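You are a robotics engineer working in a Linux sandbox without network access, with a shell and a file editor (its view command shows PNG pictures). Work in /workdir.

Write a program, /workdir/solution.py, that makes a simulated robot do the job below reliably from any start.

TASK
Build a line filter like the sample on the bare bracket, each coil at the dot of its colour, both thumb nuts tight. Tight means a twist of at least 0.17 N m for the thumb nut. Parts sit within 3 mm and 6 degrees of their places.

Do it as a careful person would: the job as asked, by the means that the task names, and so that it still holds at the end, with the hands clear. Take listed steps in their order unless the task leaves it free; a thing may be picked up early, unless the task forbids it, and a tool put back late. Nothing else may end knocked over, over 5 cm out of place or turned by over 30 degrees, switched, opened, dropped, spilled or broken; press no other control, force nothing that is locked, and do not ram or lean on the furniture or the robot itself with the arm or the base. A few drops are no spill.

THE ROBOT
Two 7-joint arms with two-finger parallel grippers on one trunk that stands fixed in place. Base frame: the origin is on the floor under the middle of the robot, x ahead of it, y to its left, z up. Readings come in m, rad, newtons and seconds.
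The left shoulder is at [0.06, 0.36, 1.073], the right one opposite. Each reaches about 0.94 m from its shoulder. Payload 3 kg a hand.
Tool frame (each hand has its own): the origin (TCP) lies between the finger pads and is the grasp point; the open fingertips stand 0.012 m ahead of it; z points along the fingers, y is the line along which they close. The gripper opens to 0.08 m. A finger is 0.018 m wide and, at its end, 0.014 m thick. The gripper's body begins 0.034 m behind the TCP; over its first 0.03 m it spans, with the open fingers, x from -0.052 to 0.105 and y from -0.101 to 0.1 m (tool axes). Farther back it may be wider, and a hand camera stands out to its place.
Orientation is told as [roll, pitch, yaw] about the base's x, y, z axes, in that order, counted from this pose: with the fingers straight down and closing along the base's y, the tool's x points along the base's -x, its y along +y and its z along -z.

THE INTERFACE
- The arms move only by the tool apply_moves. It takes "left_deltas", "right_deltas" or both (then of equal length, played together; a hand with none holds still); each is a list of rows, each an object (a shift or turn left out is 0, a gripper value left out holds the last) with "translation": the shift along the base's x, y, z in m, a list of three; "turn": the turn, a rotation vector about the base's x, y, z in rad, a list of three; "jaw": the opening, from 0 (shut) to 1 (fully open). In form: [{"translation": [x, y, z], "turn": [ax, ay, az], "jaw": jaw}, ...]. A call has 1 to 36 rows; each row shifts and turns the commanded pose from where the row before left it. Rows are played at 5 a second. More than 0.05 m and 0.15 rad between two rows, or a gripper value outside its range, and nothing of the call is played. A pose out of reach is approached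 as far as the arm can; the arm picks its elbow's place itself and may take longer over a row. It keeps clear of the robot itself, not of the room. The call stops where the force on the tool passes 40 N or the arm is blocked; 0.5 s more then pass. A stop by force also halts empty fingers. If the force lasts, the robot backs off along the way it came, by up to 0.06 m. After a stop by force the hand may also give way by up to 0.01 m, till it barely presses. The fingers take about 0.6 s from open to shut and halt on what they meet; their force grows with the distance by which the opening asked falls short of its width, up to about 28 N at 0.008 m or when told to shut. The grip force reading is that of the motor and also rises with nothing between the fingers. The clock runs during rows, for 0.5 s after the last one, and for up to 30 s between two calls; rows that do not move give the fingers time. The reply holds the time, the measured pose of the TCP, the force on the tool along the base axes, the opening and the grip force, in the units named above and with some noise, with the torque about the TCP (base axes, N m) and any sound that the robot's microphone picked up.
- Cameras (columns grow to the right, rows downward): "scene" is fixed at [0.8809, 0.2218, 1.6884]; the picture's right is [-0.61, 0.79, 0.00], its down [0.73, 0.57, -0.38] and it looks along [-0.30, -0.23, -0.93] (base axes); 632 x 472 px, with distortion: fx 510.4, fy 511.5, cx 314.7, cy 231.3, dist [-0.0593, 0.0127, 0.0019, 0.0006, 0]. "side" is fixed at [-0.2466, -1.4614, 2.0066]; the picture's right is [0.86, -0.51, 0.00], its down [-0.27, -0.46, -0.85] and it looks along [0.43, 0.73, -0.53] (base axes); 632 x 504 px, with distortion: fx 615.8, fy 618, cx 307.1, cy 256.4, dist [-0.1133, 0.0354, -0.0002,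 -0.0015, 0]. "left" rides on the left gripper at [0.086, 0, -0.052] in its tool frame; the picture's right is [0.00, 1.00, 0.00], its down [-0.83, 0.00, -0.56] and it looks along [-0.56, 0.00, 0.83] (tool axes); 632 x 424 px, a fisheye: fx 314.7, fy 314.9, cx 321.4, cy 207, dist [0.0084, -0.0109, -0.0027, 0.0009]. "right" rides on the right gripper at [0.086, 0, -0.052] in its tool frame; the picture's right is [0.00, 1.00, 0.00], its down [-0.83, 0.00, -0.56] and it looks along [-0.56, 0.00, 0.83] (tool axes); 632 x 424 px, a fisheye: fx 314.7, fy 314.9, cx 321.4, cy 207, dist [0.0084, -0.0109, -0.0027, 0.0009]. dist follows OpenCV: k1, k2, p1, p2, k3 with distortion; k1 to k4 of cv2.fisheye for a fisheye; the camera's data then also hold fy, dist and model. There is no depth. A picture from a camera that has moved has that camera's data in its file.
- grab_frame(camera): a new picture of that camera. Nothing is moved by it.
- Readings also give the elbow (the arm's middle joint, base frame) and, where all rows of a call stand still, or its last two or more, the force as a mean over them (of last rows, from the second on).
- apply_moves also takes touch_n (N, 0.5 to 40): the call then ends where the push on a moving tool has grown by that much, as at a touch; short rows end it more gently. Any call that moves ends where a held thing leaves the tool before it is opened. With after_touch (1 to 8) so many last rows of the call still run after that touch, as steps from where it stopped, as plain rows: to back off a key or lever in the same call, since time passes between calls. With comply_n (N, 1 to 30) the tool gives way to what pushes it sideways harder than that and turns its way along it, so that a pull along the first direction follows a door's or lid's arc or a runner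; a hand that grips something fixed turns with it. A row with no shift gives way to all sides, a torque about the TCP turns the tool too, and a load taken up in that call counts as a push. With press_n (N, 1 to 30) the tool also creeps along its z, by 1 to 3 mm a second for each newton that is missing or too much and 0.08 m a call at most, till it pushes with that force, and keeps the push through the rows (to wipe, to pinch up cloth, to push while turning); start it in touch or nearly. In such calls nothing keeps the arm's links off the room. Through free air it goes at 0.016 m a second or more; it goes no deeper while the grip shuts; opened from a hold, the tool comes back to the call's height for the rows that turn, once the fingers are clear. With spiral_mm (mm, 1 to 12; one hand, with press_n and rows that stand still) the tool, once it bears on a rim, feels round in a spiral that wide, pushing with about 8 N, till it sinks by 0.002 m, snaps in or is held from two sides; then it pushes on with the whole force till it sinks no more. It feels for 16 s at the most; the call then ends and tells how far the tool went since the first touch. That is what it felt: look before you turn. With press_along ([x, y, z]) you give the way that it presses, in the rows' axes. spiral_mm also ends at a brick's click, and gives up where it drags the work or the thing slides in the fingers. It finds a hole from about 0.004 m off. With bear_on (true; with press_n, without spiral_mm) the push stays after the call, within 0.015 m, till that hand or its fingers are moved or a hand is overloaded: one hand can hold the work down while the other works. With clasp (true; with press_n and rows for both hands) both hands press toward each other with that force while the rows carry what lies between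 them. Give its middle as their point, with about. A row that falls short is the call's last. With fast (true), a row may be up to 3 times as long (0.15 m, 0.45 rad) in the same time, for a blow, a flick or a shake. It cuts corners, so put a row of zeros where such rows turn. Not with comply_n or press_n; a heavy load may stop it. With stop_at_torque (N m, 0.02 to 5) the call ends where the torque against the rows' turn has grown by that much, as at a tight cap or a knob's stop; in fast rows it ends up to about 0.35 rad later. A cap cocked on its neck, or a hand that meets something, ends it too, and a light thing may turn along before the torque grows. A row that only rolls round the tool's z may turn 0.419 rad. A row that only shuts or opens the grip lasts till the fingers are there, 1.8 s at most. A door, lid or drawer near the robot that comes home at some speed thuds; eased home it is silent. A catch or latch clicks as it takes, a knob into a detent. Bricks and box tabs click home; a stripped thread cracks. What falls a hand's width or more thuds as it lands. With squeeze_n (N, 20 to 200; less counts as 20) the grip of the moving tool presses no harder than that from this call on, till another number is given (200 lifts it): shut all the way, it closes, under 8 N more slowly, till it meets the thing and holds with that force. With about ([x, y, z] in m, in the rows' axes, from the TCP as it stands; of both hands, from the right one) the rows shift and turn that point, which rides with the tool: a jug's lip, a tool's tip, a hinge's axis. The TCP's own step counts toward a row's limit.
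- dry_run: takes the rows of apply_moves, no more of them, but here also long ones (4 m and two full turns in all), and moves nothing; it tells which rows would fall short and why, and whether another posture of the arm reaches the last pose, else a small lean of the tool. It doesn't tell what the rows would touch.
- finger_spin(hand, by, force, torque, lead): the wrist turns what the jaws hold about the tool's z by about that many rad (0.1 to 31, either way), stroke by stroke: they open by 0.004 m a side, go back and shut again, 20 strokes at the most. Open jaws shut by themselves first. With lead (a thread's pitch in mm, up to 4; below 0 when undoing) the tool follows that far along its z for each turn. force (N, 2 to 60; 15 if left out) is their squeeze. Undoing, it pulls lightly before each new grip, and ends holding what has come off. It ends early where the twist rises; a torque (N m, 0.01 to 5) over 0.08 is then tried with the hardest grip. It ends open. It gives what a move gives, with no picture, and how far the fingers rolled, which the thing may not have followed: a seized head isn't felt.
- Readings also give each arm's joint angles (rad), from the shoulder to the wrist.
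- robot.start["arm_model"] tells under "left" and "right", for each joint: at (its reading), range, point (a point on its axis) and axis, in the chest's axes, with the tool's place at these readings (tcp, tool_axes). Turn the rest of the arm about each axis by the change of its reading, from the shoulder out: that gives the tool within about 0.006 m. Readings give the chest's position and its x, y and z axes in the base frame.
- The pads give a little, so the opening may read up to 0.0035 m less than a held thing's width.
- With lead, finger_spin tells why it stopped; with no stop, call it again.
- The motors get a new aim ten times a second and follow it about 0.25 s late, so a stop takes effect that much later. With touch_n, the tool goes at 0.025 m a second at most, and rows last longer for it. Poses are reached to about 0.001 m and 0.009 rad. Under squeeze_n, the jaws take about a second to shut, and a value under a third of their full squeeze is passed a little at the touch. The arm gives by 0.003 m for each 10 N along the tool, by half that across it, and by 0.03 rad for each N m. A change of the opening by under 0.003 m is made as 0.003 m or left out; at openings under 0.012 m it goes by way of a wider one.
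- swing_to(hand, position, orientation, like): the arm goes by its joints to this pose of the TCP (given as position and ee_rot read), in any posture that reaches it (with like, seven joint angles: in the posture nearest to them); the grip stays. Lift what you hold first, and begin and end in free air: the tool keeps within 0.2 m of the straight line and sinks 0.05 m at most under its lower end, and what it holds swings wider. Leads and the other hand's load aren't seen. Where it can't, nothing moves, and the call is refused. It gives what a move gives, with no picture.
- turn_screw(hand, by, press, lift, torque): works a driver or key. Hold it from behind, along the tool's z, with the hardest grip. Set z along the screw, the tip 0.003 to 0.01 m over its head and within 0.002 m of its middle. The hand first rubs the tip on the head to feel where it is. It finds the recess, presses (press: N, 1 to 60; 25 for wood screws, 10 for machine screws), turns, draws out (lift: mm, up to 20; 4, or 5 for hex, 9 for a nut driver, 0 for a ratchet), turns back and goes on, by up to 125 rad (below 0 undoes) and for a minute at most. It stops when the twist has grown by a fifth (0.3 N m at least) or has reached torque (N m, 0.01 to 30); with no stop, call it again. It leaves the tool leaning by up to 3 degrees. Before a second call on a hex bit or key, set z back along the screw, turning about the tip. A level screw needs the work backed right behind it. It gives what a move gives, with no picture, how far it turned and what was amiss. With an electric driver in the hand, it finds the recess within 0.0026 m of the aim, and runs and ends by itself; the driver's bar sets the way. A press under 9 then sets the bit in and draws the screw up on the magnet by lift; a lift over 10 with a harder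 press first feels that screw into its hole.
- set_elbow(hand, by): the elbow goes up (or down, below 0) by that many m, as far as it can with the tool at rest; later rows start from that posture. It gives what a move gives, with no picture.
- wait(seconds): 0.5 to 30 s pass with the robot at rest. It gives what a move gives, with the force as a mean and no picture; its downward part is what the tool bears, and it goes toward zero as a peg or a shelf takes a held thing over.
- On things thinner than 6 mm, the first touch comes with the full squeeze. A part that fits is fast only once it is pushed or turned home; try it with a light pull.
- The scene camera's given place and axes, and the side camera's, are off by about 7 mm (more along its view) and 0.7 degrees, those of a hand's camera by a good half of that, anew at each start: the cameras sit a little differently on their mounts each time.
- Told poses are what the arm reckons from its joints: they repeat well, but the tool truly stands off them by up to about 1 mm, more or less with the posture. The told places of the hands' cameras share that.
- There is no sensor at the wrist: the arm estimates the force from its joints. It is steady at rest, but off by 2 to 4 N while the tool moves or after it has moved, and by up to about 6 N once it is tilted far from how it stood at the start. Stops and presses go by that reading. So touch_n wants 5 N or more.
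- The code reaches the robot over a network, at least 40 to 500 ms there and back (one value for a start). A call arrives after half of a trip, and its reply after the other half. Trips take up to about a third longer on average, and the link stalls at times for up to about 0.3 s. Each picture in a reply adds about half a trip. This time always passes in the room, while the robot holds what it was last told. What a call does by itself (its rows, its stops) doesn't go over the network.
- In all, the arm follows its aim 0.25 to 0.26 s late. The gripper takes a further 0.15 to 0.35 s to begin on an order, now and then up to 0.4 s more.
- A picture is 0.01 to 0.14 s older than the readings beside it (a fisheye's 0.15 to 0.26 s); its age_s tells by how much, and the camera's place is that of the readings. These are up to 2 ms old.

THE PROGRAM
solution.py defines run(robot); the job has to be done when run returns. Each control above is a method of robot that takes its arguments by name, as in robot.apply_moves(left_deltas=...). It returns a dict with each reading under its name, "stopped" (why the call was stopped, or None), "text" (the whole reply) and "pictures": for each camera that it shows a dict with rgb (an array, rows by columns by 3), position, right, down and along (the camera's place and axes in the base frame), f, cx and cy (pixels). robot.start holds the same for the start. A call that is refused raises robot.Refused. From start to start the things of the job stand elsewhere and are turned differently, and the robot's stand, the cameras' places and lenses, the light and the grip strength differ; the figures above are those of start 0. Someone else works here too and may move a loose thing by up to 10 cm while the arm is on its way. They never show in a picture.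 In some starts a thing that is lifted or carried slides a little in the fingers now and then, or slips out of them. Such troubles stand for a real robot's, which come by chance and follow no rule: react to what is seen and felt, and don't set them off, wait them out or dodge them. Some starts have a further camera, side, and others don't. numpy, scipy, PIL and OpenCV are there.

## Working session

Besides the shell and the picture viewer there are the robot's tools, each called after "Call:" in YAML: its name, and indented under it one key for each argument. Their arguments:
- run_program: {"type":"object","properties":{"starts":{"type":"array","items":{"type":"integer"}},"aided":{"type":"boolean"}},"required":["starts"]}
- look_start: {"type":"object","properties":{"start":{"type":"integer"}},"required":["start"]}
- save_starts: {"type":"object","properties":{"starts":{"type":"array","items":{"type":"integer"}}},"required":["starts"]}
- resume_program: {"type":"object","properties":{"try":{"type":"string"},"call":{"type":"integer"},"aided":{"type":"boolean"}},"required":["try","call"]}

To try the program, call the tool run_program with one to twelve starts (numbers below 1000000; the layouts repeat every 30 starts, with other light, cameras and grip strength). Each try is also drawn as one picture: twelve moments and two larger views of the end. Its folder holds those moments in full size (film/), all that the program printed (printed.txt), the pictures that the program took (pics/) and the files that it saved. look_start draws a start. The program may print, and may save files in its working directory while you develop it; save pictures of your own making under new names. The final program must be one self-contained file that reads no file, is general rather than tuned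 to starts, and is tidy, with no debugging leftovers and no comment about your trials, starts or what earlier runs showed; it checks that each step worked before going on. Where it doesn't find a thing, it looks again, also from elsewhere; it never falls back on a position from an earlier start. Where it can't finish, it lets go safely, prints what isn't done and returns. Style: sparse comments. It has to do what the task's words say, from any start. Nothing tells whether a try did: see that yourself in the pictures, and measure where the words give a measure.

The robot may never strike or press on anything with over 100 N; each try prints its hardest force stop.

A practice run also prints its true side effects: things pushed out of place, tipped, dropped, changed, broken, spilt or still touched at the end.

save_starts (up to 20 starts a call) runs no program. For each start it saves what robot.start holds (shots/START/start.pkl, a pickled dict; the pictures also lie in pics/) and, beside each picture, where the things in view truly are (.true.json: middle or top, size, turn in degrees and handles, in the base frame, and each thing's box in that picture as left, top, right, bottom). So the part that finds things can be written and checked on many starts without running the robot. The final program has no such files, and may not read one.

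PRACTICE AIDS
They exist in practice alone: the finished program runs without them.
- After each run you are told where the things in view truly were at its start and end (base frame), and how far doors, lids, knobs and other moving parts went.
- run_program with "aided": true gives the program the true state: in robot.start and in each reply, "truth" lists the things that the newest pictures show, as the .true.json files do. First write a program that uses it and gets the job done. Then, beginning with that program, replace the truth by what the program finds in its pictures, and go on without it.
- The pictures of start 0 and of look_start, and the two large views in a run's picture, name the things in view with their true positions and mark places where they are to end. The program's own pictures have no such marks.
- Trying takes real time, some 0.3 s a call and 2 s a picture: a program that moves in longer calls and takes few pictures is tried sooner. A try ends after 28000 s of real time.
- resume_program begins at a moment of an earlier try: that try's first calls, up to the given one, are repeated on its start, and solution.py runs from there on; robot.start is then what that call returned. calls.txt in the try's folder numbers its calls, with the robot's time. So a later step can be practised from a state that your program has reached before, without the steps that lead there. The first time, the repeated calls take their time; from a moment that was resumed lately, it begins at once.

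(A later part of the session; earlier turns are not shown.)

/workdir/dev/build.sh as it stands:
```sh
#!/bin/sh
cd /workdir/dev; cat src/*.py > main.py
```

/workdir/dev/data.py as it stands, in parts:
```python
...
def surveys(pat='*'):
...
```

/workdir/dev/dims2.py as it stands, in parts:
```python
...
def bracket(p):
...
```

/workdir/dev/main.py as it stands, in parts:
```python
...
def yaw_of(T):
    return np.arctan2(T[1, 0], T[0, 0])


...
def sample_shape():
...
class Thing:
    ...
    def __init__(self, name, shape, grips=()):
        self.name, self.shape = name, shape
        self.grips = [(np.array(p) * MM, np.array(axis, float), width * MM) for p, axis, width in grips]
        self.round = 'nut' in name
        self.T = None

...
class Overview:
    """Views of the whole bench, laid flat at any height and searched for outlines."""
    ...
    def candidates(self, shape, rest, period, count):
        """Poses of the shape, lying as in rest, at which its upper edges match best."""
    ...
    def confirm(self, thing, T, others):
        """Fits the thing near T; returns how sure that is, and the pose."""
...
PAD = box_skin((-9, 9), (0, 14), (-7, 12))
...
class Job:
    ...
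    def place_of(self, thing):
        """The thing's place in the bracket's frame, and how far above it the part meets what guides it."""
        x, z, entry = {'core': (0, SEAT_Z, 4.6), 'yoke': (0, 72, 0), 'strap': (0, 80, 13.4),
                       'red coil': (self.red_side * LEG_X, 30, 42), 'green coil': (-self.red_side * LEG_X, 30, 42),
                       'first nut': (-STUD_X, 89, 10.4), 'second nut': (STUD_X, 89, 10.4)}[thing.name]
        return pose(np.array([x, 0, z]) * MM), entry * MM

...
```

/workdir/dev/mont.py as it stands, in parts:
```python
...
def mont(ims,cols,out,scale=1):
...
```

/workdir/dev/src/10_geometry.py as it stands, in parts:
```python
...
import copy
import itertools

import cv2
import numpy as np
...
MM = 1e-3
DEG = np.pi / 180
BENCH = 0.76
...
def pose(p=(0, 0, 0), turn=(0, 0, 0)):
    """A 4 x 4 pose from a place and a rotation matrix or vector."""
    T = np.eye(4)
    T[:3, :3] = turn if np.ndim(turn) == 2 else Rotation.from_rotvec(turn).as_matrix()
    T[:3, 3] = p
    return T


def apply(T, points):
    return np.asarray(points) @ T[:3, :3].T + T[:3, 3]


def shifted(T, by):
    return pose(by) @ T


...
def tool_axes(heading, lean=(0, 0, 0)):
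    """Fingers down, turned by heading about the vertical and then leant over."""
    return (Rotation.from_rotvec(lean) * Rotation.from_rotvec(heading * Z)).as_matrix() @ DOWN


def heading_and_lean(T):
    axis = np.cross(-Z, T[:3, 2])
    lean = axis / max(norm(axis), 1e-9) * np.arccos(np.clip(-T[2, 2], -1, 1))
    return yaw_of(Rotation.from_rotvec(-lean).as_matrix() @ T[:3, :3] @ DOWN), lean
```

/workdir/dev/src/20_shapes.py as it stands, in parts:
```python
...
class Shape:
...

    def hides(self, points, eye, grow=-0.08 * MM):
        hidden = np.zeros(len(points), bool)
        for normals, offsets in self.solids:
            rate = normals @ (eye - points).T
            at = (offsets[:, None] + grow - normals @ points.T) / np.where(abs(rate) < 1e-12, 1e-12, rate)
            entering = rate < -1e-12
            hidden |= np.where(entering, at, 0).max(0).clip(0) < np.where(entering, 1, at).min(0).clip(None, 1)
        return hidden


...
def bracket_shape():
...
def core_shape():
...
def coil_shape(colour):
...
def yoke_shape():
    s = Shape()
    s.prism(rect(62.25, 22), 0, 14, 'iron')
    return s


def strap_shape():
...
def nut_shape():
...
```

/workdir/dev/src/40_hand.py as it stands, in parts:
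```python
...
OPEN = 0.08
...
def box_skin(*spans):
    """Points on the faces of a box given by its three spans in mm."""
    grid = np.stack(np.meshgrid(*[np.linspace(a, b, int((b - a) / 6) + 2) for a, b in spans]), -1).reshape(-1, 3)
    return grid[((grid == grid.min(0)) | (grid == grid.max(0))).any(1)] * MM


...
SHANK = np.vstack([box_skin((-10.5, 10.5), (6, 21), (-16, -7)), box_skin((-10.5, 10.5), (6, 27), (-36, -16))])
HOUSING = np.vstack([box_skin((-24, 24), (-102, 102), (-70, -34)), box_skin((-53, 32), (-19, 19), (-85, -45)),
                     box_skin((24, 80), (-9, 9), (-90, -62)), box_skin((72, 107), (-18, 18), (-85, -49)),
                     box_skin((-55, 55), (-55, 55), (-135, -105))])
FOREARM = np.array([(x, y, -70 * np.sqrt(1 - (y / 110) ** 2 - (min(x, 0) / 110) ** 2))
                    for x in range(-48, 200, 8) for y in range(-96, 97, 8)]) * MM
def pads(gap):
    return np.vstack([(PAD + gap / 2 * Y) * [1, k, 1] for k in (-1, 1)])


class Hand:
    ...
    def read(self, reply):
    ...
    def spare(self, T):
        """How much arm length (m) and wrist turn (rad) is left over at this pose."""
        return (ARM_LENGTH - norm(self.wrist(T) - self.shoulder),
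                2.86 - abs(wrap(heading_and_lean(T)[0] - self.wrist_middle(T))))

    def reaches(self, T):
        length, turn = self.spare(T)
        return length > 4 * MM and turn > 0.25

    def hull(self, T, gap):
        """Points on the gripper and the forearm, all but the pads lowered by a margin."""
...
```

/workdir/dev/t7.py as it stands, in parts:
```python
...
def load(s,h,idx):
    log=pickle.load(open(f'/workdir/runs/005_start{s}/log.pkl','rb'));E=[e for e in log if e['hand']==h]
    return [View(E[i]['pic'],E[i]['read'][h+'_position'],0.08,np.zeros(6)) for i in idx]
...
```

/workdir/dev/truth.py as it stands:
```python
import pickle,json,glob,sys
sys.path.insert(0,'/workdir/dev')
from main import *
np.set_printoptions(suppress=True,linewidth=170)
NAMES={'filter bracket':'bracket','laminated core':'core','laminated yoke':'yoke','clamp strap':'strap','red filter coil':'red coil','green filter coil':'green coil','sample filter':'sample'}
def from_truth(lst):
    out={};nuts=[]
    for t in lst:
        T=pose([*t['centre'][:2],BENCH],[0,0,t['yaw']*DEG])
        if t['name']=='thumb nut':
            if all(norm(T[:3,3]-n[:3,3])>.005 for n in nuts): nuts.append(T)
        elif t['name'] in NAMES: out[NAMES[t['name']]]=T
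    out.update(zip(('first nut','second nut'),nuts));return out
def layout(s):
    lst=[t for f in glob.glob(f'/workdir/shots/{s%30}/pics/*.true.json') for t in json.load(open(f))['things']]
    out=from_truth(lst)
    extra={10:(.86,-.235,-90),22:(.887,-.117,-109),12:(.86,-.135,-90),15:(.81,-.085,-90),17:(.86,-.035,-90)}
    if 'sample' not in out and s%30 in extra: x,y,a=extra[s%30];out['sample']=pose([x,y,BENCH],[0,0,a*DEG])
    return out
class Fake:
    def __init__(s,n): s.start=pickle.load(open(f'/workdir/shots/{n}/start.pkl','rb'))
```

View /workdir/dev/v.png

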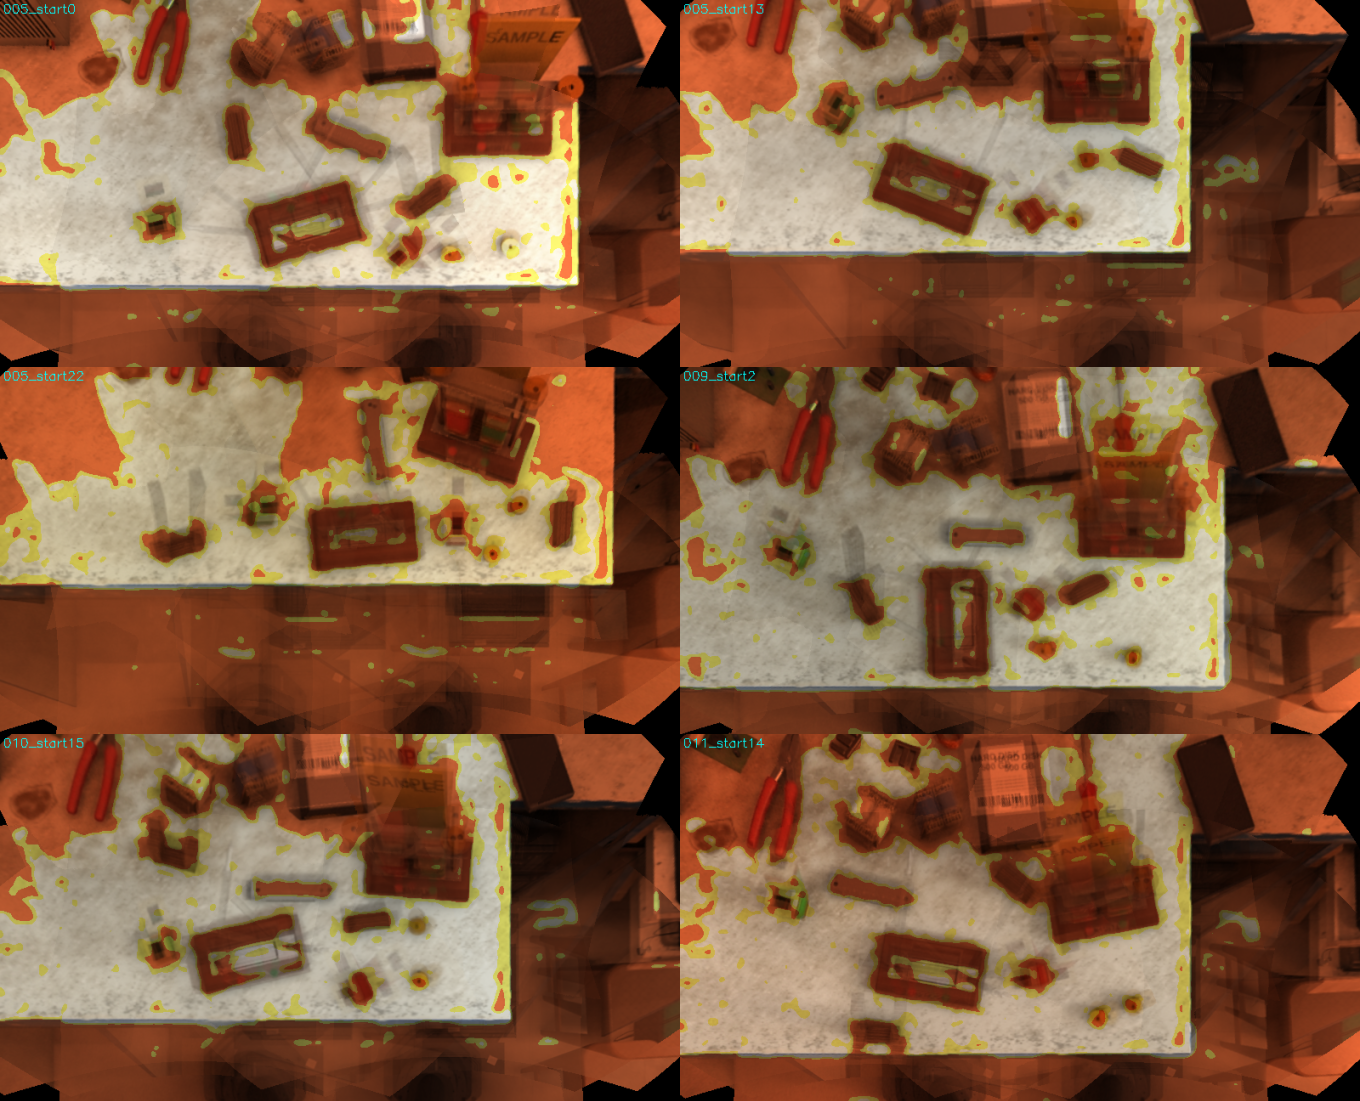

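```bash
cd /workdir/dev && cp -r src src_old1 && cat > src/25_things.py <<'E'
class Thing:
    """A shape with its pose.

    grips: (point in mm, closing direction, width in mm); twins: the turns that leave it the same;
    falls: the turns that lay it on its other sides; tilt: how askew the jaws may close on it.
    """

    def __init__(self, name, shape, grips=(), twins=(), falls=(), tilt=0):
        self.name, self.shape, self.tilt = name, shape, tilt * DEG
        self.round = 'nut' in name
        self.middle = (shape.skin.min(0) + shape.skin.max(0)) / 2
        self.twins = [pose(self.middle) @ pose(turn=np.multiply(turn, DEG)) @ pose(-self.middle)
                      for turn in (0 * Z, *twins)]
        self.rests = [self.laid(pose(turn=np.multiply(turn, DEG)), 0 * Z) for turn in (0 * Z, *falls)]
        self.grips = []
        for (point, axis, width), S in itertools.product(grips, self.twins):
            point, axis = apply(S, np.multiply(point, MM)), S[:3, :3] @ axis
            if not any(np.allclose(point, p) and abs(axis @ a) > 0.999 for p, a, _ in self.grips):
                self.grips.append((point, axis, width * MM))
        self.T = None

    def cloud(self, T=None):
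        return apply(self.T if T is None else T, self.shape.skin)

    def laid(self, T, spot):
        """The pose turned like T that stands on the spot."""
        return shifted(T, spot - np.r_[apply(T, self.middle)[:2], self.cloud(T)[:, 2].min()])


def make_things():
    half_turns = [180 * Z, 180 * X, 180 * Y]
    coil = dict(grips=[((0, 0, 40), Y, 40), ((0, 0, 40), X, 32), ((12, 0, 36), Y, 40), ((0, 15, 36), X, 32)],
                twins=half_turns, falls=[90 * X, 90 * Y], tilt=8)
    nut = dict(grips=[((0, 0, 14.5), Y, 24)], twins=[a * Z for a in range(15, 360, 15)], falls=[180 * X, 90 * X])
    things = [
        Thing('sample', sample_shape()),
        Thing('bracket', bracket_shape()),
        Thing('red coil', coil_shape('red'), **coil),
        Thing('green coil', coil_shape('green'), **coil),
        Thing('first nut', nut_shape(), **nut),
        Thing('second nut', nut_shape(), **nut),
        Thing('core', core_shape(), twins=[180 * Z], falls=[90 * X, 90 * Y, 180 * X], tilt=8,
              grips=[((22.5, 0, 52), Y, 22), ((0, 0, 50), X, 62), ((0, 8, 44), X, 62), ((25, 0, 6), Y, 22)]),
        Thing('strap', strap_shape(), twins=[180 * Z], falls=[180 * X], tilt=4,
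              grips=[((0, 0, 13), Y, 29), ((26, 0, 13), Y, 29)]),
        Thing('yoke', yoke_shape(), twins=half_turns, falls=[90 * X, 90 * Y], tilt=5,
              grips=[((0, 0, 14), Y, 22), ((18, 0, 14), Y, 22), ((0, 0, 14), X, 62), ((0, 10, 15), X, 62)])]
    return {thing.name: thing for thing in things}


E
python3 - <<'E'
p='src/40_hand.py';s=open(p).read()
s=s.replace("""HOUSING = np.vstack([box_skin((-24, 24), (-102, 102), (-70, -34)), box_skin((-53, 32), (-19, 19), (-85, -45)),
                     box_skin((24, 80), (-9, 9), (-90, -62)), box_skin((72, 107), (-18, 18), (-85, -49)),
                     box_skin((-55, 55), (-55, 55), (-135, -105))])
""","""HOUSING = np.vstack([box_skin((-24, 24), (-102, 102), (-70, -34)), box_skin((-53, -47), (-19, 19), (-85, -45)),
                     box_skin((101, 107), (-18, 18), (-85, -49)), box_skin((-55, 55), (-55, 55), (-135, -105)),
                     *[box_skin((x, x), (-y, y), (z, z)) for end in ((-53, 19, -45), (107, 18, -49))
                       for x, y, z in np.linspace((24 * np.sign(end[0]), 102, -34), end, abs(end[0]) // 7)]])
""")
s=s.replace("""    return grid[((grid == grid.min(0)) | (grid == grid.max(0))).any(1)] * MM""","""    return np.unique(grid[((grid == grid.min(0)) | (grid == grid.max(0))).any(1)], axis=0) * MM""")
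s=s.replace("""        return length > 4 * MM and turn > 0.25
""","""        outward = (T[:2, 3] - self.shoulder[:2]) / norm(T[:2, 3] - self.shoulder[:2])
        return length > 4 * MM and turn > 0.25 and T[:2, 2] @ outward > -0.3
""")
open(p,'w').write(s)
p='src/20_shapes.py';s=open(p).read()
s=s.replace("""    def hides(self, points, eye""","""    def contains(self, points):
        return np.any([(points @ normals.T < offsets).all(1) for normals, offsets in self.solids], 0)

    def hides(self, points, eye""")
open(p,'w').write(s)
p='src/10_geometry.py';s=open(p).read()
s=s.replace("import itertools\n","import itertools\nfrom collections import namedtuple\n")
s=s.replace("""def heading_and_lean(T):""","""def lean_of(T):
    return np.arccos(np.clip(-T[2, 2], -1, 1))


def heading_and_lean(T):""").replace("* np.arccos(np.clip(-T[2, 2], -1, 1))\n    return yaw","* lean_of(T)\n    return yaw")
open(p,'w').write(s)
E
cat > src/50_plan.py <<'E'
# ---------------------------------------------------------------- choosing how to move a thing

Grip = namedtuple('Grip', 'cost hand tool width tilt')
Transfer = namedtuple('Transfer', 'cost grip goal', defaults=(np.inf, None, None))
Drag = namedtuple('Drag', 'cost hand start way', defaults=(np.inf, None, None, None))
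LEANS = np.arange(-55, 56, 5) * DEG
PAD_FACE = box_skin((-8, 8), (0, 0), (-6, 11))


class Room:
    """How high things stand on the bench, with their outlines widened by a tight, a fair and a wide margin."""
    CORNER, CELL, CELLS = np.array([0.4, -0.6]), 1.5 * MM, np.array([480, 880])

    def __init__(self, clouds):
        points = np.vstack([np.zeros((0, 3)), *clouds])
        heights = np.full(self.CELLS, BENCH, np.float32)
        np.maximum.at(heights, self.cell(points), points[:, 2])
        self.heights = np.dstack([cv2.dilate(heights, cv2.getStructuringElement(cv2.MORPH_ELLIPSE, (n, n)))
                                  for n in (5, 11, 19)])

    def cell(self, points):
        return tuple(np.rint((points[:, :2] - self.CORNER) / self.CELL).astype(int).clip(0, self.CELLS - 1).T)

    def gaps(self, points):
        """How far each point could sink, for each of the three margins."""
        return points[:, 2:] - self.heights[self.cell(points)]

    def headroom(self, points):
        return self.gaps(points).min(0)

    def cost(self, hand, T, gap):
        """How cramped or stretched the hand is at T; infinite where it does not fit."""
        if lean_of(T) > 1.1 or not (hand.reaches(T) and hand.reaches(shifted(T, 0.04 * Z))):
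            return np.inf
        tight, fair, wide = self.headroom(hand.hull(T, gap)) < 0.9 * MM
        length, turn = hand.spare(T)
        return np.inf if tight else fair + 0.4 * wide + max(0, 1 - length / 0.03) + max(0, 1 - turn / 0.8)


def opening(grip, play=12 * MM):
    return min(grip.width + play, OPEN)


def release(grip):
    return opening(grip, 7 * MM)


def approach(grip, T):
    """The tool pose that takes a thing from pose T."""
    tool = T @ grip.tool
    tool = pose(tool[:3, 3], Rotation.from_rotvec(grip.tilt * np.cross(Z, tool[:3, 1])).as_matrix() @ tool[:3, :3])
    return shifted(tool, max(0, BENCH + 1.2 * MM - apply(tool, pads(opening(grip)))[:, 2].min()) * Z)


def grips_on(thing, T, hands, leans):
    """The grips that suit a thing lying as at T, wherever that is."""
    grips, itself = [], Room([thing.cloud(T)])
    for (point, axis, width), side, lean in itertools.product(thing.grips, (1, -1), leans):
        closing = side * T[:3, :3] @ axis
        if abs(closing[2]) > 0.2:
            continue
        tool = pose(apply(T, point), tool_axes(np.arctan2(-closing[0], closing[1]), lean * closing))
        tool[2, 3] += max(0, BENCH + 1.5 * MM - apply(tool, pads(width))[:, 2].min())
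        contact = min(thing.shape.contains(apply(inv(T) @ tool, PAD_FACE + k * (width / 2 - 1.5 * MM) * Y)).mean()
                      for k in (-1, 1))
        lever = norm((tool[:3, 3] - apply(T, thing.middle))[:2])
        grip = Grip(abs(lean) / 0.2 + lever / 0.03 + 4 * max(0, 0.45 - contact), None, inv(T) @ tool, width, 0)
        if contact > 0.18 and itself.headroom(hands[0].hull(tool, opening(grip)))[0] > 0:
            grips += [grip._replace(hand=hand) for hand in hands]
    return grips


def usable(grips, T, room, tilt=0):
    """Those of the grips that can take their thing from pose T, best first."""
    found = []
    for grip in grips:
        for angle in (0, tilt / 2, -tilt / 2, tilt, -tilt) if tilt else (0,):
            cost = room.cost(grip.hand, approach(grip._replace(tilt=angle), T), opening(grip))
            if np.isfinite(cost):
                found.append(grip._replace(cost=grip.cost + cost + abs(angle) / 0.04, tilt=angle))
                break
    return sorted(found, key=lambda grip: grip.cost)


def best_transfer(grips, goals, room, limit=np.inf, steepest=1.1):
    """The best way, if any costs less than limit, to set a thing down at one of the goals."""
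    best = Transfer(limit)
    for grip in grips:
        if grip.cost >= best.cost:
            break
        for goal in goals:
            tool = goal @ grip.tool
            if lean_of(tool) < steepest:
                cost = grip.cost + lean_of(tool) / 0.4 + room.cost(grip.hand, tool, release(grip))
                if cost < best.cost:
                    best = Transfer(cost, grip, goal)
    return best if best.grip else Transfer()


def stands_free(thing, T, room, margin=2):
    return room.headroom(thing.cloud(T))[margin] > -3 * MM


def best_layover(thing, grips, goals, spots, hands, room):
    """The best way to set a thing down upright on the bench, so that a new grip takes it to its goal."""
    upright = thing.laid(np.eye(4), np.array([0.7, 0, BENCH]))
    onward = [best_transfer([grip], goals, room, steepest=0.3) for grip in grips_on(thing, upright, hands, [0])]
    onward = [way.grip._replace(cost=way.cost) for way in onward if way.grip]
    best = Transfer()
    if not (grips and onward):
        return best
    least = grips[0].cost + min(grip.cost for grip in onward)
    for tried, spot in enumerate(spots):
        far = norm(spot[:2] - thing.T[:2, 3]) / 0.2
        if best.cost < least + far + tried / 8:
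            break
        for yaw in np.arange(0, 15 if thing.round else 180, 22.5) * DEG:
            T = thing.laid(pose(turn=yaw * Z), spot)
            for second in usable(onward, T, room)[:1] if stands_free(thing, T, room) else ():
                first = best_transfer(grips[:60], [T @ S for S in thing.twins], room, best.cost - second.cost - far)
                if first.grip:
                    best = first._replace(cost=first.cost + second.cost + far)
    return best


def best_drag(thing, hands, room):
    """The best way to slide a flat thing nearer under shut fingertips, to where it can be gripped."""
    best, grips = Drag(), grips_on(thing, thing.T, hands, LEANS[5:-5:2])
    top = np.r_[apply(thing.T, thing.middle)[:2], thing.cloud()[:, 2].max()]
    for hand in hands if top[2] < BENCH + 0.016 else ():
        out = np.arctan2(*(top - hand.shoulder)[1::-1])
        starts = []
        for along, lean, heading in itertools.product((0, -0.025, 0.025), (0.2, 0.35, 0.5, 0.65), range(0, 360, 30)):
            T = pose(turn=tool_axes(out + heading * DEG, lean * np.array([np.sin(out), -np.cos(out), 0])))
            tips = apply(T, pads(0))
            T = shifted(T, top + along * thing.T[:3, 0] - tips[tips[:, 2] < tips[:, 2].min() + 0.7 * MM].mean(0))
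            starts.append((room.cost(hand, T, 0) + abs(along) / 0.025 + (heading % 90 > 0), T))
        starts = sorted((start for start in starts if np.isfinite(start[0])), key=lambda start: start[0])[:20]
        for aside, length in itertools.product((0, -0.5, 0.5, -1, 1), (0.02, 0.04, 0.06, 0.09, 0.12)) if starts else ():
            way = -length * np.array([np.cos(out + aside), np.sin(out + aside), 0])
            steps = np.linspace(0, way, 5)[1:]
            if all(stands_free(thing, shifted(thing.T, step), room, 0) for step in steps):
                for grip in usable(grips, shifted(thing.T, way), room)[:1]:
                    for cost, T in starts:
                        cost += grip.cost + length / 0.06
                        if cost < best.cost:
                            cost += max(room.cost(hand, shifted(T, step), 0) for step in steps)
                            best = min(best, Drag(cost, hand, T, way), key=lambda drag: drag.cost)
    return best


E
sh build.sh; cat > t16.py <<'E'
from truth import *
import time
def clutter(s):
    out={}
    for f in glob.glob(f'/workdir/shots/{s%30}/pics/*.true.json'):
        for t in json.load(open(f))['things']:
            if t['name'] not in NAMES and t['name']!='thumb nut' and 'size' in t and t['centre'][2]<.9: out[t['name'],tuple(t['centre'])]=t
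    return [apply(pose(t['centre'],[0,0,t['yaw']*DEG]),box_skin(*[(-a*500,a*500) for a in t['size']])) for t in out.values() if max(t['size'])<.3]
def goals(j,th):
    base=j.bracket.T;return [base@j.place_of(th)[0]@S for S in th.twins]
for s in eval(sys.argv[1]):
    j=Job(Fake(s));L=layout(s);C=Room(clutter(s));t0=time.time()
    for n in L:j.things[n].T=L[n]
    P=np.array([T[:2,3] for T in L.values()]);lo=P.min(0);hi=P.max(0)
    out=[]
    for n in('core','red coil','green coil','yoke','strap','first nut','second nut'):
        th=j.things[n];txt=''
        for k in range(3):
            room=j.room(th)
            spots=sorted([np.array([x,y,BENCH]) for x in np.arange(lo[0]+.01,.83,.03) for y in np.arange(lo[1],.5,.03)],key=lambda p:norm(p-th.T[:3,3]))
            G=usable(grips_on(th,th.T,j.hands,LEANS),th.T,room,th.tilt)
            d=best_transfer(G,goals(j,th),room,steepest=.02 if th.round else .3)
            f=lambda d:f"{d.grip.hand.side[0]}{round(lean_of(th.T@d.grip.tool)/DEG)}{'t%d'%abs(d.grip.tilt/DEG) if d.grip.tilt else ''}:{d.cost:.0f}"+'!'*int(C.headroom(d.grip.hand.hull(approach(d.grip,th.T),.05))[0]<0)
            if d.cost>6:
                l=best_layover(th,G,goals(j,th),[p for p in spots if room.headroom(p[None])[2]>-.002],j.hands,room)
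                if l.cost+2<d.cost: txt+='S'+f(l)+'>';th.T=l.goal;continue
            if d.grip: txt+=f(d);break
            r=best_drag(th,j.hands,room)
            if r.hand: txt+=f'D{r.hand.side[0]}{round(lean_of(r.start)/DEG)},{norm(r.way)*1e3:.0f}'+'!'*int(C.headroom(r.hand.hull(r.start,0))[0]<0)+'>';th.T=shifted(th.T,r.way);continue
            txt+='FAIL' if G else 'NOPICK';break
        out.append(txt);th.T=goals(j,th)[0];j.built.append(th)
    print(s,*out,f'({time.time()-t0:.0f}s)',flush=True)
E
(python3 t16.py 'range(15)' > a.txt 2>&1 & python3 t16.py 'range(15,30)' > b.txt 2>&1; wait); cat a.txt b.txt
```

```text
Traceback (most recent call last):
  File "/workdir/dev/t16.py", line 12, in <module>
    j=Job(Fake(s));L=layout(s);C=Room(clutter(s));t0=time.time()
  File "/workdir/dev/main.py", line 947, in __init__
    self.things = make_things()
                  ~~~~~~~~~~~^^
  File "/workdir/dev/main.py", line 285, in make_things
    Thing('sample', sample_shape()),
                    ^^^^^^^^^^^^
NameError: name 'sample_shape' is not defined
Traceback (most recent call last):
  File "/workdir/dev/t16.py", line 12, in <module>
    j=Job(Fake(s));L=layout(s);C=Room(clutter(s));t0=time.time()
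  File "/workdir/dev/main.py", line 947, in __init__
    self.things = make_things()
                  ~~~~~~~~~~~^^
  File "/workdir/dev/main.py", line 285, in make_things
    Thing('sample', sample_shape()),
                    ^^^^^^^^^^^^
NameError: name 'sample_shape' is not defined
```

```bash
cd /workdir/dev && sed -n '1,/^class Thing/p' src_old1/25_things.py | head -n -1 >> src/20_shapes.py; tail -22 src/20_shapes.py; sh build.sh; (python3 t16.py 'range(15)' > a.txt 2>&1 & python3 t16.py 'range(15,30)' > b.txt 2>&1; wait); cat a.txt b.txt
```

```text
        y = k * gap / MM / 2
        s.line([9, y + k * 9.52, -3.4], [9, y + k * 9.52, 7.3], 1)
        s.line([7, y + k * 9.0, -5.4], [-7, y + k * 9.0, -5.4], 1.4)
        s.line([-9, y + k * 7.5, -5.6], [-9, y + k * 3.5, -5.6], 0.8)
        s.line([9, y + k * 7.5, 9.4], [9, y + k * 3.5, 9.4], 0.8)
    return s


def sample_shape():
    s = bracket_shape()
    s.solid(rect(62, 22), SEAT_Z, 86)
    for x in (-LEG_X, LEG_X):
        s.solid(rect(32, 40, x), 30, 70)
    s.solid(rect(122, 29), 86, 89)
    s.loop(rect(80, 29), 89, 4)
    for x in (-STUD_X, STUD_X):
        s.barrel(12, x, 93.5, 102, 'brass')
        s.loop(ring(12, x), 102)
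    s.solid(rect(82, 14, 0, 31), 14, 135)
    return s
Still running in the background as job /tmp/bash_jobs.1000/d619e6347c4e (pid 3656).
```

```bash
cd /workdir/dev && cat a.txt b.txt
```

```text
0 l0:1 r0:0 l0:0 l0:0 l0:4 Dl11,20>Dl11,20>Dl11,20> Dl11,20>Dl11,20>Dl11,20> (96s)
1 l0:1 l0:1 l0:0 l0:1 l0:1 Dl11,20>Dl11,20>Dl11,20> Dl11,20>Dl11,20>Dl11,20> (107s)
2 l0:1 l0:1 l0:0 l0:1 l5:4 Dl11,20>Dl11,20>Dl11,20> Dr11,20>Dl11,20>Dl11,20> (96s)
3 l0:1 l0:0 l0:1 l0:0 l0:1 Dl11,20>Dl20,20>Dl11,20> Dl11,20>Dl11,20>Dl11,20> (101s)
4 l5:2 l0:0 l0:0 l0:1 l0:1 Dl11,20>Dl11,20>Dl11,20> Dl11,20>Dl11,20>Dl11,20> (86s)
5 l0:1 l5:1 l0:0 Sl0:0>l0:0 l0:2 Dl11,20>Dl11,20>Dl11,20> Dl11,20>Dl11,20>Dl11,20> (74s)
15 l0:1 l0:0 l0:0 l0:0 Sl25:9>l0:2 Dl11,20>Dl11,20>Dl11,20> Dl11,20>Dl11,20>Dl11,20> (112s)
16 l0t8:6 r10:5 l0:0 l5:2 l0:3 Dl11,20>Dl11,20>Dl11,20> Dl20,20>Dl11,20>Dl11,20> (103s)
17 l0:1 l5:2 Sl0:1>l0:1 l0:0 Dl20,120>l0:1 Dl11,20>Dr29,40>Dr20,20> Dl11,20>Dl11,20>Dl11,20> (87s)
18 l0:2 r0:0 l0:0 r0:0 l0:2 Dl11,20>Dl11,20>Dl11,20> Dl11,20>Dl11,20>Dl11,20> (118s)
19 l0:1 l0:0 l0t4:3 r15:4 l0:3 Dl11,20>Dl11,20>Dl11,20> Dl11,20>Dl11,20>Dl11,20> (81s)
20 l0:1 r0:0 l0:1 r0:0 r0t2:5 Dl11,20>Dl11,20>Dl11,20> Dr11,20>Dr11,20>Dr11,20> (67s)
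```

```bash
cd /workdir/dev && kill -- -$(cat /tmp/bash_jobs.1000/d619e6347c4e/pid); sed -i 's/^PAD_FACE = .*/PAD_FACE = np.array([(x, 0, z) for x in range(-8, 9, 2) for z in range(-6, 12, 2)]) * MM/' src/50_plan.py && sh build.sh; (timeout 500 python3 t16.py 'range(15)' > a.txt 2>&1 & timeout 500 python3 t16.py 'range(15,30)' > b.txt 2>&1; wait); cat a.txt b.txt
```

```text
0 l0:1 r0:0 l0:0 l0:0 l0:5 r0:1 l0:1 (17s)
1 l0:1 l0:1 l0:0 l0:1 l0:2 l0:1 l0:1 (20s)
2 l0:1 l0:1 l0:0 l0:1 l5:4 l0:1 r0:1 (17s)
3 l0:1 l0:0 l0:1 l0:0 l0:2 l0:1 l0:1 (15s)
4 l5:2 l0:0 l0:0 l0:1 l0:2 l0:1 l0:2 (17s)
5 l0:1 l5:1 l0:0 Sl0:0>l0:0 l0:2 l0:1 l0:1 (11s)
6 l0:1 l0:1 l0:0 l10:3 l0t4:5 l0:1 r0:1 (8s)
7 l0:1 l0t4:6 l0:0 r0:0 l5:6 r0:1 r0:1 (8s)
8 l0:1 l5:1 l0:1 l10:2 Dl11,120>l15:6 l0:1 l0:2 (8s)
9 l0:2 Sr0:0>r0:0 l0:1 r0t5:4 r0:2 r0:1 l0:1 (14s)
10 l0:1 Sr0:1>l0:1 l5:2 Dr29,60>r0:1 l0:2 Sr0:3>l0:1 NOPICK (16s)
11 l0:1 l0:0 l5t4:5 l15t2:5 l0:2 Sl15:5>l0:2 l0:1 (11s)
12 l0:1 l5:2 l0:0 Sl10:5>l0:1 l0t2:4 Sr0:2>l0:1 r0:1 (18s)
13 NOPICK l0:1 l0:0 Sr0:1>l0:0 l5t4:6 l0:1 Sr0:2>l0:1 (10s)
14 l0:1 l0:3 l0:0 l0:0 l0:2 l0:1 l0:1 (9s)
15 l0:1 l0:0 l0:0 l0:0 Sl20t4:11>l0:2 l0:1 l0:1 (15s)
16 l0t8:6 r10:5 l0:0 l5:2 l0:4 l0:1 Sr0:2>l0:1 (24s)
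17 l0:1 l5:2 Sl0:1>l0:1 l0:0 Dl20,120>l0:2 l0:1 l0:1 (19s)
18 l0:2 r0:0 l0:0 r0:0 l0:2 r0:1 l0:1 (18s)
19 l0:1 l0:0 l0t4:3 r15:4 l5:3 l0:2 r0:1 (13s)
20 l0:1 r0:0 l0:1 r0:0 r0t2:6 l0:1 r0:1 (10s)
21 r5t8:6 r0:1 l0:0 Sr15:3>r0:0 l0:2 r0:1 r0:1 (13s)
22 l0:1 r0:1 l0:1 r0:1 NOPICK r0:1 Dr20,20>Dr11,20>Dr11,20> (69s)
23 l0:1 l0:0 l0:0 Sr0:1>l0:1 Dl20,40>l5t2:6 l0:1 r0:2 (10s)
24 l0:1 r0:0 l5:2 l5:1 l0:2 r0:1 r0:1 (7s)
25 l0:1 l0:1 l0:0 l0:1 Dl20,120>l0:5 r0:1 Sr0:3>l0:2 (10s)
26 l0:1 l0:0 l0:0 l0:1 r15:6 l0:1 Sl15:4>l0:1 (9s)
27 l0:1 l0:1 l0:0 Dl29,90>l0:1 l0:2 r0:1 Sr0:2>l0:1 (15s)
28 l0:1 Sr0:1>l0:0 l0:0 l0:1 l15t4:8 l0:1 l0:1 (12s)
29 r0:1 r0:0 l0:0 r0:0 l0:2 r0:1 r0:1 (9s)
```

```bash
cd /workdir/dev && cat > t22.py <<'E'
from data import *;from mont import mont
W=make_things();ims=[]
for run,s,G,L in surveys('005_start[12][023]'):
    O=Overview(G);th=W['sample'];R=max([O.confirm(th,T,()) for T in O.candidates(th.shape,np.eye(4),2*np.pi,2)],key=lambda r:r[0])
    print(s,R[2][:2,3],yaw_of(R[2])/DEG,{n:(T[:2,3].round(3),round(yaw_of(T)/DEG)) for n,T in L.items()})
    ims.append(G[1][1].rgb[::-1,::-1,::-1][100:,60:560] if s!=13 else G[1][3].rgb[::-1,::-1,::-1][100:,60:560])
mont(ims,3,'v.png',1)
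E
python3 t22.py
```

```text
10 [ 0.86035561 -0.23665059] -90.28727989990743 {'bracket': (array([0.773, 0.008]), -83), 'core': (array([0.676, 0.201]), 84), 'yoke': (array([ 0.799, -0.119]), 142), 'strap': (array([0.755, 0.215]), -98), 'red coil': (array([ 0.712, -0.118]), -71), 'green coil': (array([0.834, 0.199]), -148), 'first nut': (array([ 0.692, -0.209]), 20), 'second nut': (array([ 0.879, -0.1  ]), -63), 'sample': (array([ 0.86 , -0.235]), -90)}
13 [ 0.86010992 -0.03492429] -90.11350781837903 {'bracket': (array([0.72, 0.21]), 68), 'core': (array([0.884, 0.12 ]), -89), 'yoke': (array([ 0.756, -0.098]), 65), 'strap': (array([0.865, 0.233]), -75), 'red coil': (array([0.682, 0.062]), -54), 'green coil': (array([0.824, 0.342]), 60), 'sample': (array([ 0.86 , -0.035]), -90), 'first nut': (array([ 0.674, -0.003]), -117), 'second nut': (array([ 0.761, -0.02 ]), -46)}
22 [ 0.88905074 -0.11908031] -109.459120263219 {'bracket': (array([0.747, 0.044]), 95), 'core': (array([0.732, 0.312]), -72), 'yoke': (array([ 0.765, -0.243]), 177), 'strap': (array([0.884, 0.028]), -173), 'red coil': (array([ 0.755, -0.09 ]), -90), 'green coil': (array([0.779, 0.196]), 3), 'first nut': (array([ 0.722, -0.141]), -117), 'second nut': (array([ 0.791, -0.18 ]), -7), 'sample': (array([ 0.887, -0.117]), -109)}
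```

View /workdir/dev/v.png

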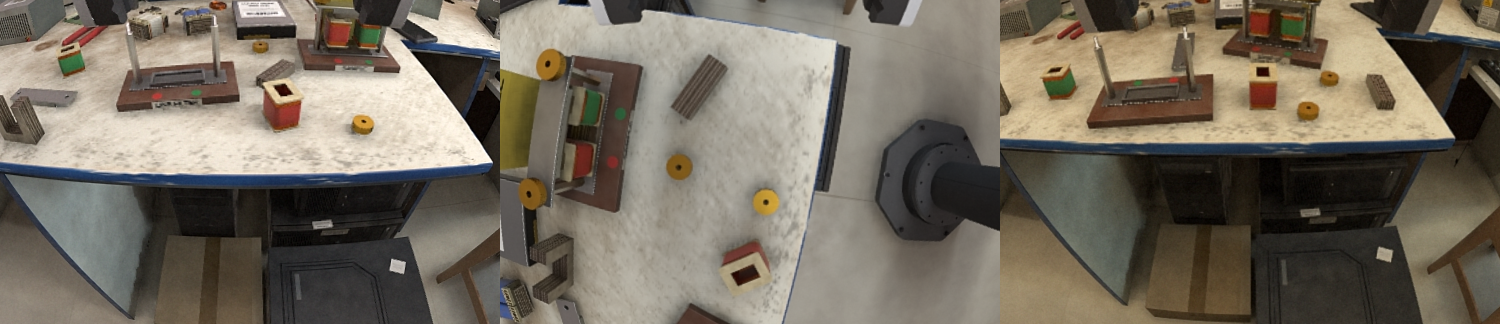

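```bash
cd /workdir/dev && sed -i 's/extra={10:(.86,-.235,-90),22:(.887,-.117,-109)/extra={10:(.8604,-.2367,-90),22:(.889,-.119,-109.5)/' truth.py && cat > t23.py <<'E'
from truth import *
order=('core','red coil','green coil','yoke','strap','first nut','second nut')
def goals(j,th):
    base=j.bracket.T;return [base@j.place_of(th)[0]@S for S in th.twins]
for s,name,alongs in((10,'second nut',[0]),(22,'strap',[-50,-25,0,25,50])):
  for stage in('start','clear','turn'):
    j=Job(Fake(s));L=layout(s)
    for n in L:j.things[n].T=L[n]
    if stage!='start':
        for n in order[:order.index(name)]: j.things[n].T=goals(j,j.things[n])[0] if stage=='turn' else None
    th=j.things[name];room=j.room(th);res=[]
    top=np.r_[th.T[:2,3],th.cloud()[:,2].max()]
    for h in j.hands:
        out=np.arctan2(*(top-h.shoulder)[1::-1])
        for al,lean,da,hd in itertools.product(alongs,range(10,55,5),(-40,-20,0,20,40),range(0,360,15)):
            o=out+da*DEG;T=pose(turn=tool_axes(out+hd*DEG,lean*DEG*np.array([np.sin(o),-np.cos(o),0])));tips=apply(T,pads(0))
            T=shifted(T,top+al*MM*th.T[:3,0]-tips[tips[:,2]<tips[:,2].min()+.7*MM].mean(0))
            if h.reaches(T):
                P=h.hull(T,0)[2*len(PAD):];g=room.gaps(P);res.append((round(g[:,0].min()*1e3,1),round(g[:,1].min()*1e3,1),h.side,al,lean,da,hd,round(h.spare(T)[0]*1e3),apply(inv(T),P[g[:,0].argmin()]).round(3)))
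    res.sort(key=lambda r:-r[0]-r[1]);print(s,stage,len(res),sum(r[0]>0 for r in res))
    for r in res[:4]:print('   ',*r)
E
python3 t23.py
```

```text
10 start 488 2
    1.0 1.0 right 0 25 0 270 7 [ 0.008 -0.103 -0.032]
    -2.3 -2.3 right 0 30 -20 285 12 [ 0.031 -0.097 -0.033]
    -7.6 -7.6 right 0 30 -20 270 13 [ 0.024 -0.103 -0.032]
    -7.7 -7.7 right 0 30 0 270 17 [ 0.008 -0.103 -0.032]
10 clear 488 7
    15.0 15.0 right 0 25 0 270 7 [-0.024 -0.103 -0.032]
    10.0 9.5 right 0 30 -20 285 12 [ 0.025 -0.103 -0.032]
    6.4 6.4 right 0 30 -20 270 13 [ 0.024 -0.103 -0.032]
    6.3 6.3 right 0 30 0 270 17 [-0.024 -0.103 -0.032]
10 turn 488 3
    6.4 6.4 right 0 30 -20 270 13 [ 0.024 -0.103 -0.032]
    15.0 -49.5 right 0 25 0 270 7 [-0.024 -0.103 -0.032]
    -23.1 -25.0 right 0 35 -40 75 10 [-0.05   0.056 -0.103]
    6.3 -55.2 right 0 30 0 270 17 [-0.024 -0.103 -0.032]
22 start 1743 34
    16.4 15.3 left 50 20 -20 195 6 [-0.056  0.043 -0.103]
    16.6 14.8 left 50 20 -20 180 9 [-0.038  0.055 -0.103]
    15.3 15.3 left 50 25 -40 180 10 [-0.082 -0.012 -0.129]
    14.1 14.1 left 50 25 -40 195 6 [-0.025 -0.103 -0.032]
22 clear 1743 34
    16.4 15.3 left 50 20 -20 195 6 [-0.056  0.043 -0.103]
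    16.6 14.8 left 50 20 -20 180 9 [-0.038  0.055 -0.103]
    15.3 15.3 left 50 25 -40 180 10 [-0.082 -0.012 -0.129]
    14.1 14.1 left 50 25 -40 195 6 [-0.025 -0.103 -0.032]
22 turn 1743 3
    10.7 1.5 left 50 25 -40 210 6 [-0.024 -0.103 -0.032]
    2.4 -4.2 left 50 30 -40 210 13 [-0.024 -0.103 -0.032]
    2.6 -11.1 left 50 25 -40 195 6 [-0.054  0.013 -0.06 ]
    -5.6 -5.6 left 25 35 -40 180 5 [-0.091  0.004 -0.126]
```

```bash
cd /workdir/dev && python3 - <<'E'
p='src/25_things.py';s=open(p).read()
s=s.replace("; tilt: how askew the jaws may close on it.",".").replace(", falls=(), tilt=0)",", falls=())").replace("self.name, self.shape, self.tilt = name, shape, tilt * DEG","self.name, self.shape = name, shape")
s=s.replace(", tilt=8)",")").replace(" tilt=8,","").replace(" tilt=4,","").replace(" tilt=5,","")
s=s.replace("grips=[((0, 0, 13), Y, 29), ((26, 0, 13), Y, 29)]","grips=[((x, 0, 13), Y, 29) for x in (0, 26, 50)]")
open(p,'w').write(s)
p='src/50_plan.py';s=open(p).read()
a=s.index("def opening(");b=s.index("def grips_on")
s=s[:a]+'''def release(grip):
    return min(grip.width + 7 * MM, OPEN)


def lifted_clear(tool, gap):
    return shifted(tool, max(0, BENCH + 1.3 * MM - apply(tool, pads(gap))[:, 2].min()) * Z)


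'''+s[b:]
s=s.replace("Grip = namedtuple('Grip', 'cost hand tool width tilt')","Grip = namedtuple('Grip', 'cost hand tool width take opening')")
s=s.replace("""        tool[2, 3] += max(0, BENCH + 1.5 * MM - apply(tool, pads(width))[:, 2].min())
""","""        tool, opening = lifted_clear(tool, width), min(width + 12 * MM, OPEN)
""")
s=s.replace("""        grip = Grip(abs(lean) / 0.2 + lever / 0.03 + 4 * max(0, 0.45 - contact), None, inv(T) @ tool, width, 0)
        if contact > 0.18 and itself.headroom(hands[0].hull(tool, opening(grip)))[0] > 0:
            grips += [grip._replace(hand=hand) for hand in hands]
""","""        if contact > 0.1 and itself.headroom(hands[0].hull(tool, opening))[0] > 0:
            cost = abs(lean) / 0.2 + lever / 0.03 + 4 * max(0, 0.4 - contact)
            grips += [Grip(cost, hand, inv(T) @ tool, width, inv(T) @ tool, opening) for hand in hands]
""")
a=s.index("def usable(");b=s.index("def best_transfer")
s=s[:a]+'''def stretched(grip, T, top):
    """The grip with the hand nearer its shoulder: tilted, or wide open so that the far finger rakes the thing in."""
    tool = T @ grip.tool
    inward = tool[:3, 1] * np.sign(tool[:3, 1] @ (grip.hand.shoulder - tool[:3, 3]))
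    for tilt, rake in sorted(itertools.product(TILTS, (0, 1)), key=lambda way: way[0] / 0.06 + 1.5 * way[1]):
        needed = min(grip.width + 12 * MM + 0.04 * tilt, OPEN)
        opening = OPEN if rake else needed
        take = pose(tool[:3, 3] + (opening - needed) / 2 * inward,
                    Rotation.from_rotvec(tilt * np.cross(Z, inward)).as_matrix() @ tool[:3, :3])
        take = lifted_clear(take, opening)
        far_tip = apply(take, pads(opening)).reshape(2, -1, 3)[..., 2].min(1).max()
        if far_tip < top - 3.5 * MM and not (rake and top > BENCH + 0.03):
            yield grip._replace(cost=grip.cost + tilt / 0.06 + 1.5 * rake, take=inv(T) @ take, opening=opening)


def usable(grips, T, room, top=None):
    """Those of the grips that can take their thing from pose T, best first."""
    found = []
    for grip in grips:
        near = top and grip.hand.spare(T @ grip.tool)[0] > -0.06
        for way in stretched(grip, T, top) if near else [grip]:
            cost = room.cost(way.hand, T @ way.take, way.opening)
            if np.isfinite(cost):
                found.append(way._replace(cost=way.cost + cost))
                break
    return sorted(found, key=lambda grip: grip.cost)


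'''+s[b:]
s=s.replace("PAD_FACE =","TILTS = np.array([0, 2, 4, 8, 12, 16, 20]) * DEG\nPAD_FACE =")
open(p,'w').write(s)
E
sh build.sh; cat > t16.py <<'E'
from truth import *
import time
def clutter(s):
    out={}
    for f in glob.glob(f'/workdir/shots/{s%30}/pics/*.true.json'):
        for t in json.load(open(f))['things']:
            if t['name'] not in NAMES and t['name']!='thumb nut' and 'size' in t and t['centre'][2]<.9: out[t['name'],tuple(t['centre'])]=t
    return [apply(pose(t['centre'],[0,0,t['yaw']*DEG]),box_skin(*[(-a*500,a*500) for a in t['size']])) for t in out.values() if max(t['size'])<.3]
def goals(j,th):
    base=j.bracket.T;return [base@j.place_of(th)[0]@S for S in th.twins]
def tell(g,T,C):
    take=T@g.take;return f"{g.hand.side[0]}{round(lean_of(T@g.tool)/DEG)}{'t%.0f'%abs(take[2,1]/DEG) if abs(take[2,1])>.01 else ''}{'R' if g.opening==OPEN else ''}:{g.cost:.1f}"+'!'*int(C.headroom(g.hand.hull(take,g.opening))[0]<0)
if __name__=='__main__':
  for s in eval(sys.argv[1]):
    j=Job(Fake(s));L=layout(s);C=Room(clutter(s));t0=time.time()
    for n in L:j.things[n].T=L[n]
    out=[];early={n:j.room(t) for n,t in j.things.items()}
    for n in('core','red coil','green coil','yoke','strap','first nut','second nut'):
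        th=j.things[n];top=th.cloud()[:,2].max();A=grips_on(th,th.T,j.hands,LEANS)
        G=usable(A,th.T,j.room(th),top)
        txt=tell(G[0],th.T,C) if G else 'NONE'
        if not G or G[0].cost>4:
            E=usable(A,th.T,early[n],top);txt=n+'='+txt+'/'+(tell(E[0],th.T,C) if E else 'NONE');out.append(txt)
        th.T=goals(j,th)[0];j.built.append(th)
    print(s,*out,f'({time.time()-t0:.0f}s)',flush=True)
E
export OMP_NUM_THREADS=1 OPENBLAS_NUM_THREADS=1; (timeout 560 python3 t16.py 'range(15)' > a.txt 2>&1 & timeout 560 python3 t16.py 'range(15,30)' > b.txt 2>&1; wait); cat a.txt b.txt
```

```text
0 (14s)
1 (18s)
2 (16s)
3 (13s)
4 (17s)
5 (16s)
6 strap=l50:7.6/l0:0.3 (15s)
7 (16s)
8 strap=l25t2:6.6/l15:4.3 (16s)
9 (20s)
10 second nut=NONE/NONE (11s)
11 (20s)
12 (14s)
13 core=l5t16:6.7/l5t16:6.7 strap=l5t4:4.1/l5t4:2.7 (16s)
14 (16s)
15 (14s)
16 (19s)
17 strap=NONE/l0t2R:3.2 (18s)
18 (19s)
19 (14s)
20 strap=r0:4.3/r0:4.3 (15s)
21 (20s)
22 strap=NONE/l15R:6.2 (14s)
23 strap=l20:6.6/l10t4:4.6 (13s)
24 (13s)
25 strap=NONE/l20R:6.1 (14s)
26 (17s)
27 yoke=l25t4R:6.3/l25t4R:6.3 (15s)
28 (18s)
29 (19s)
```

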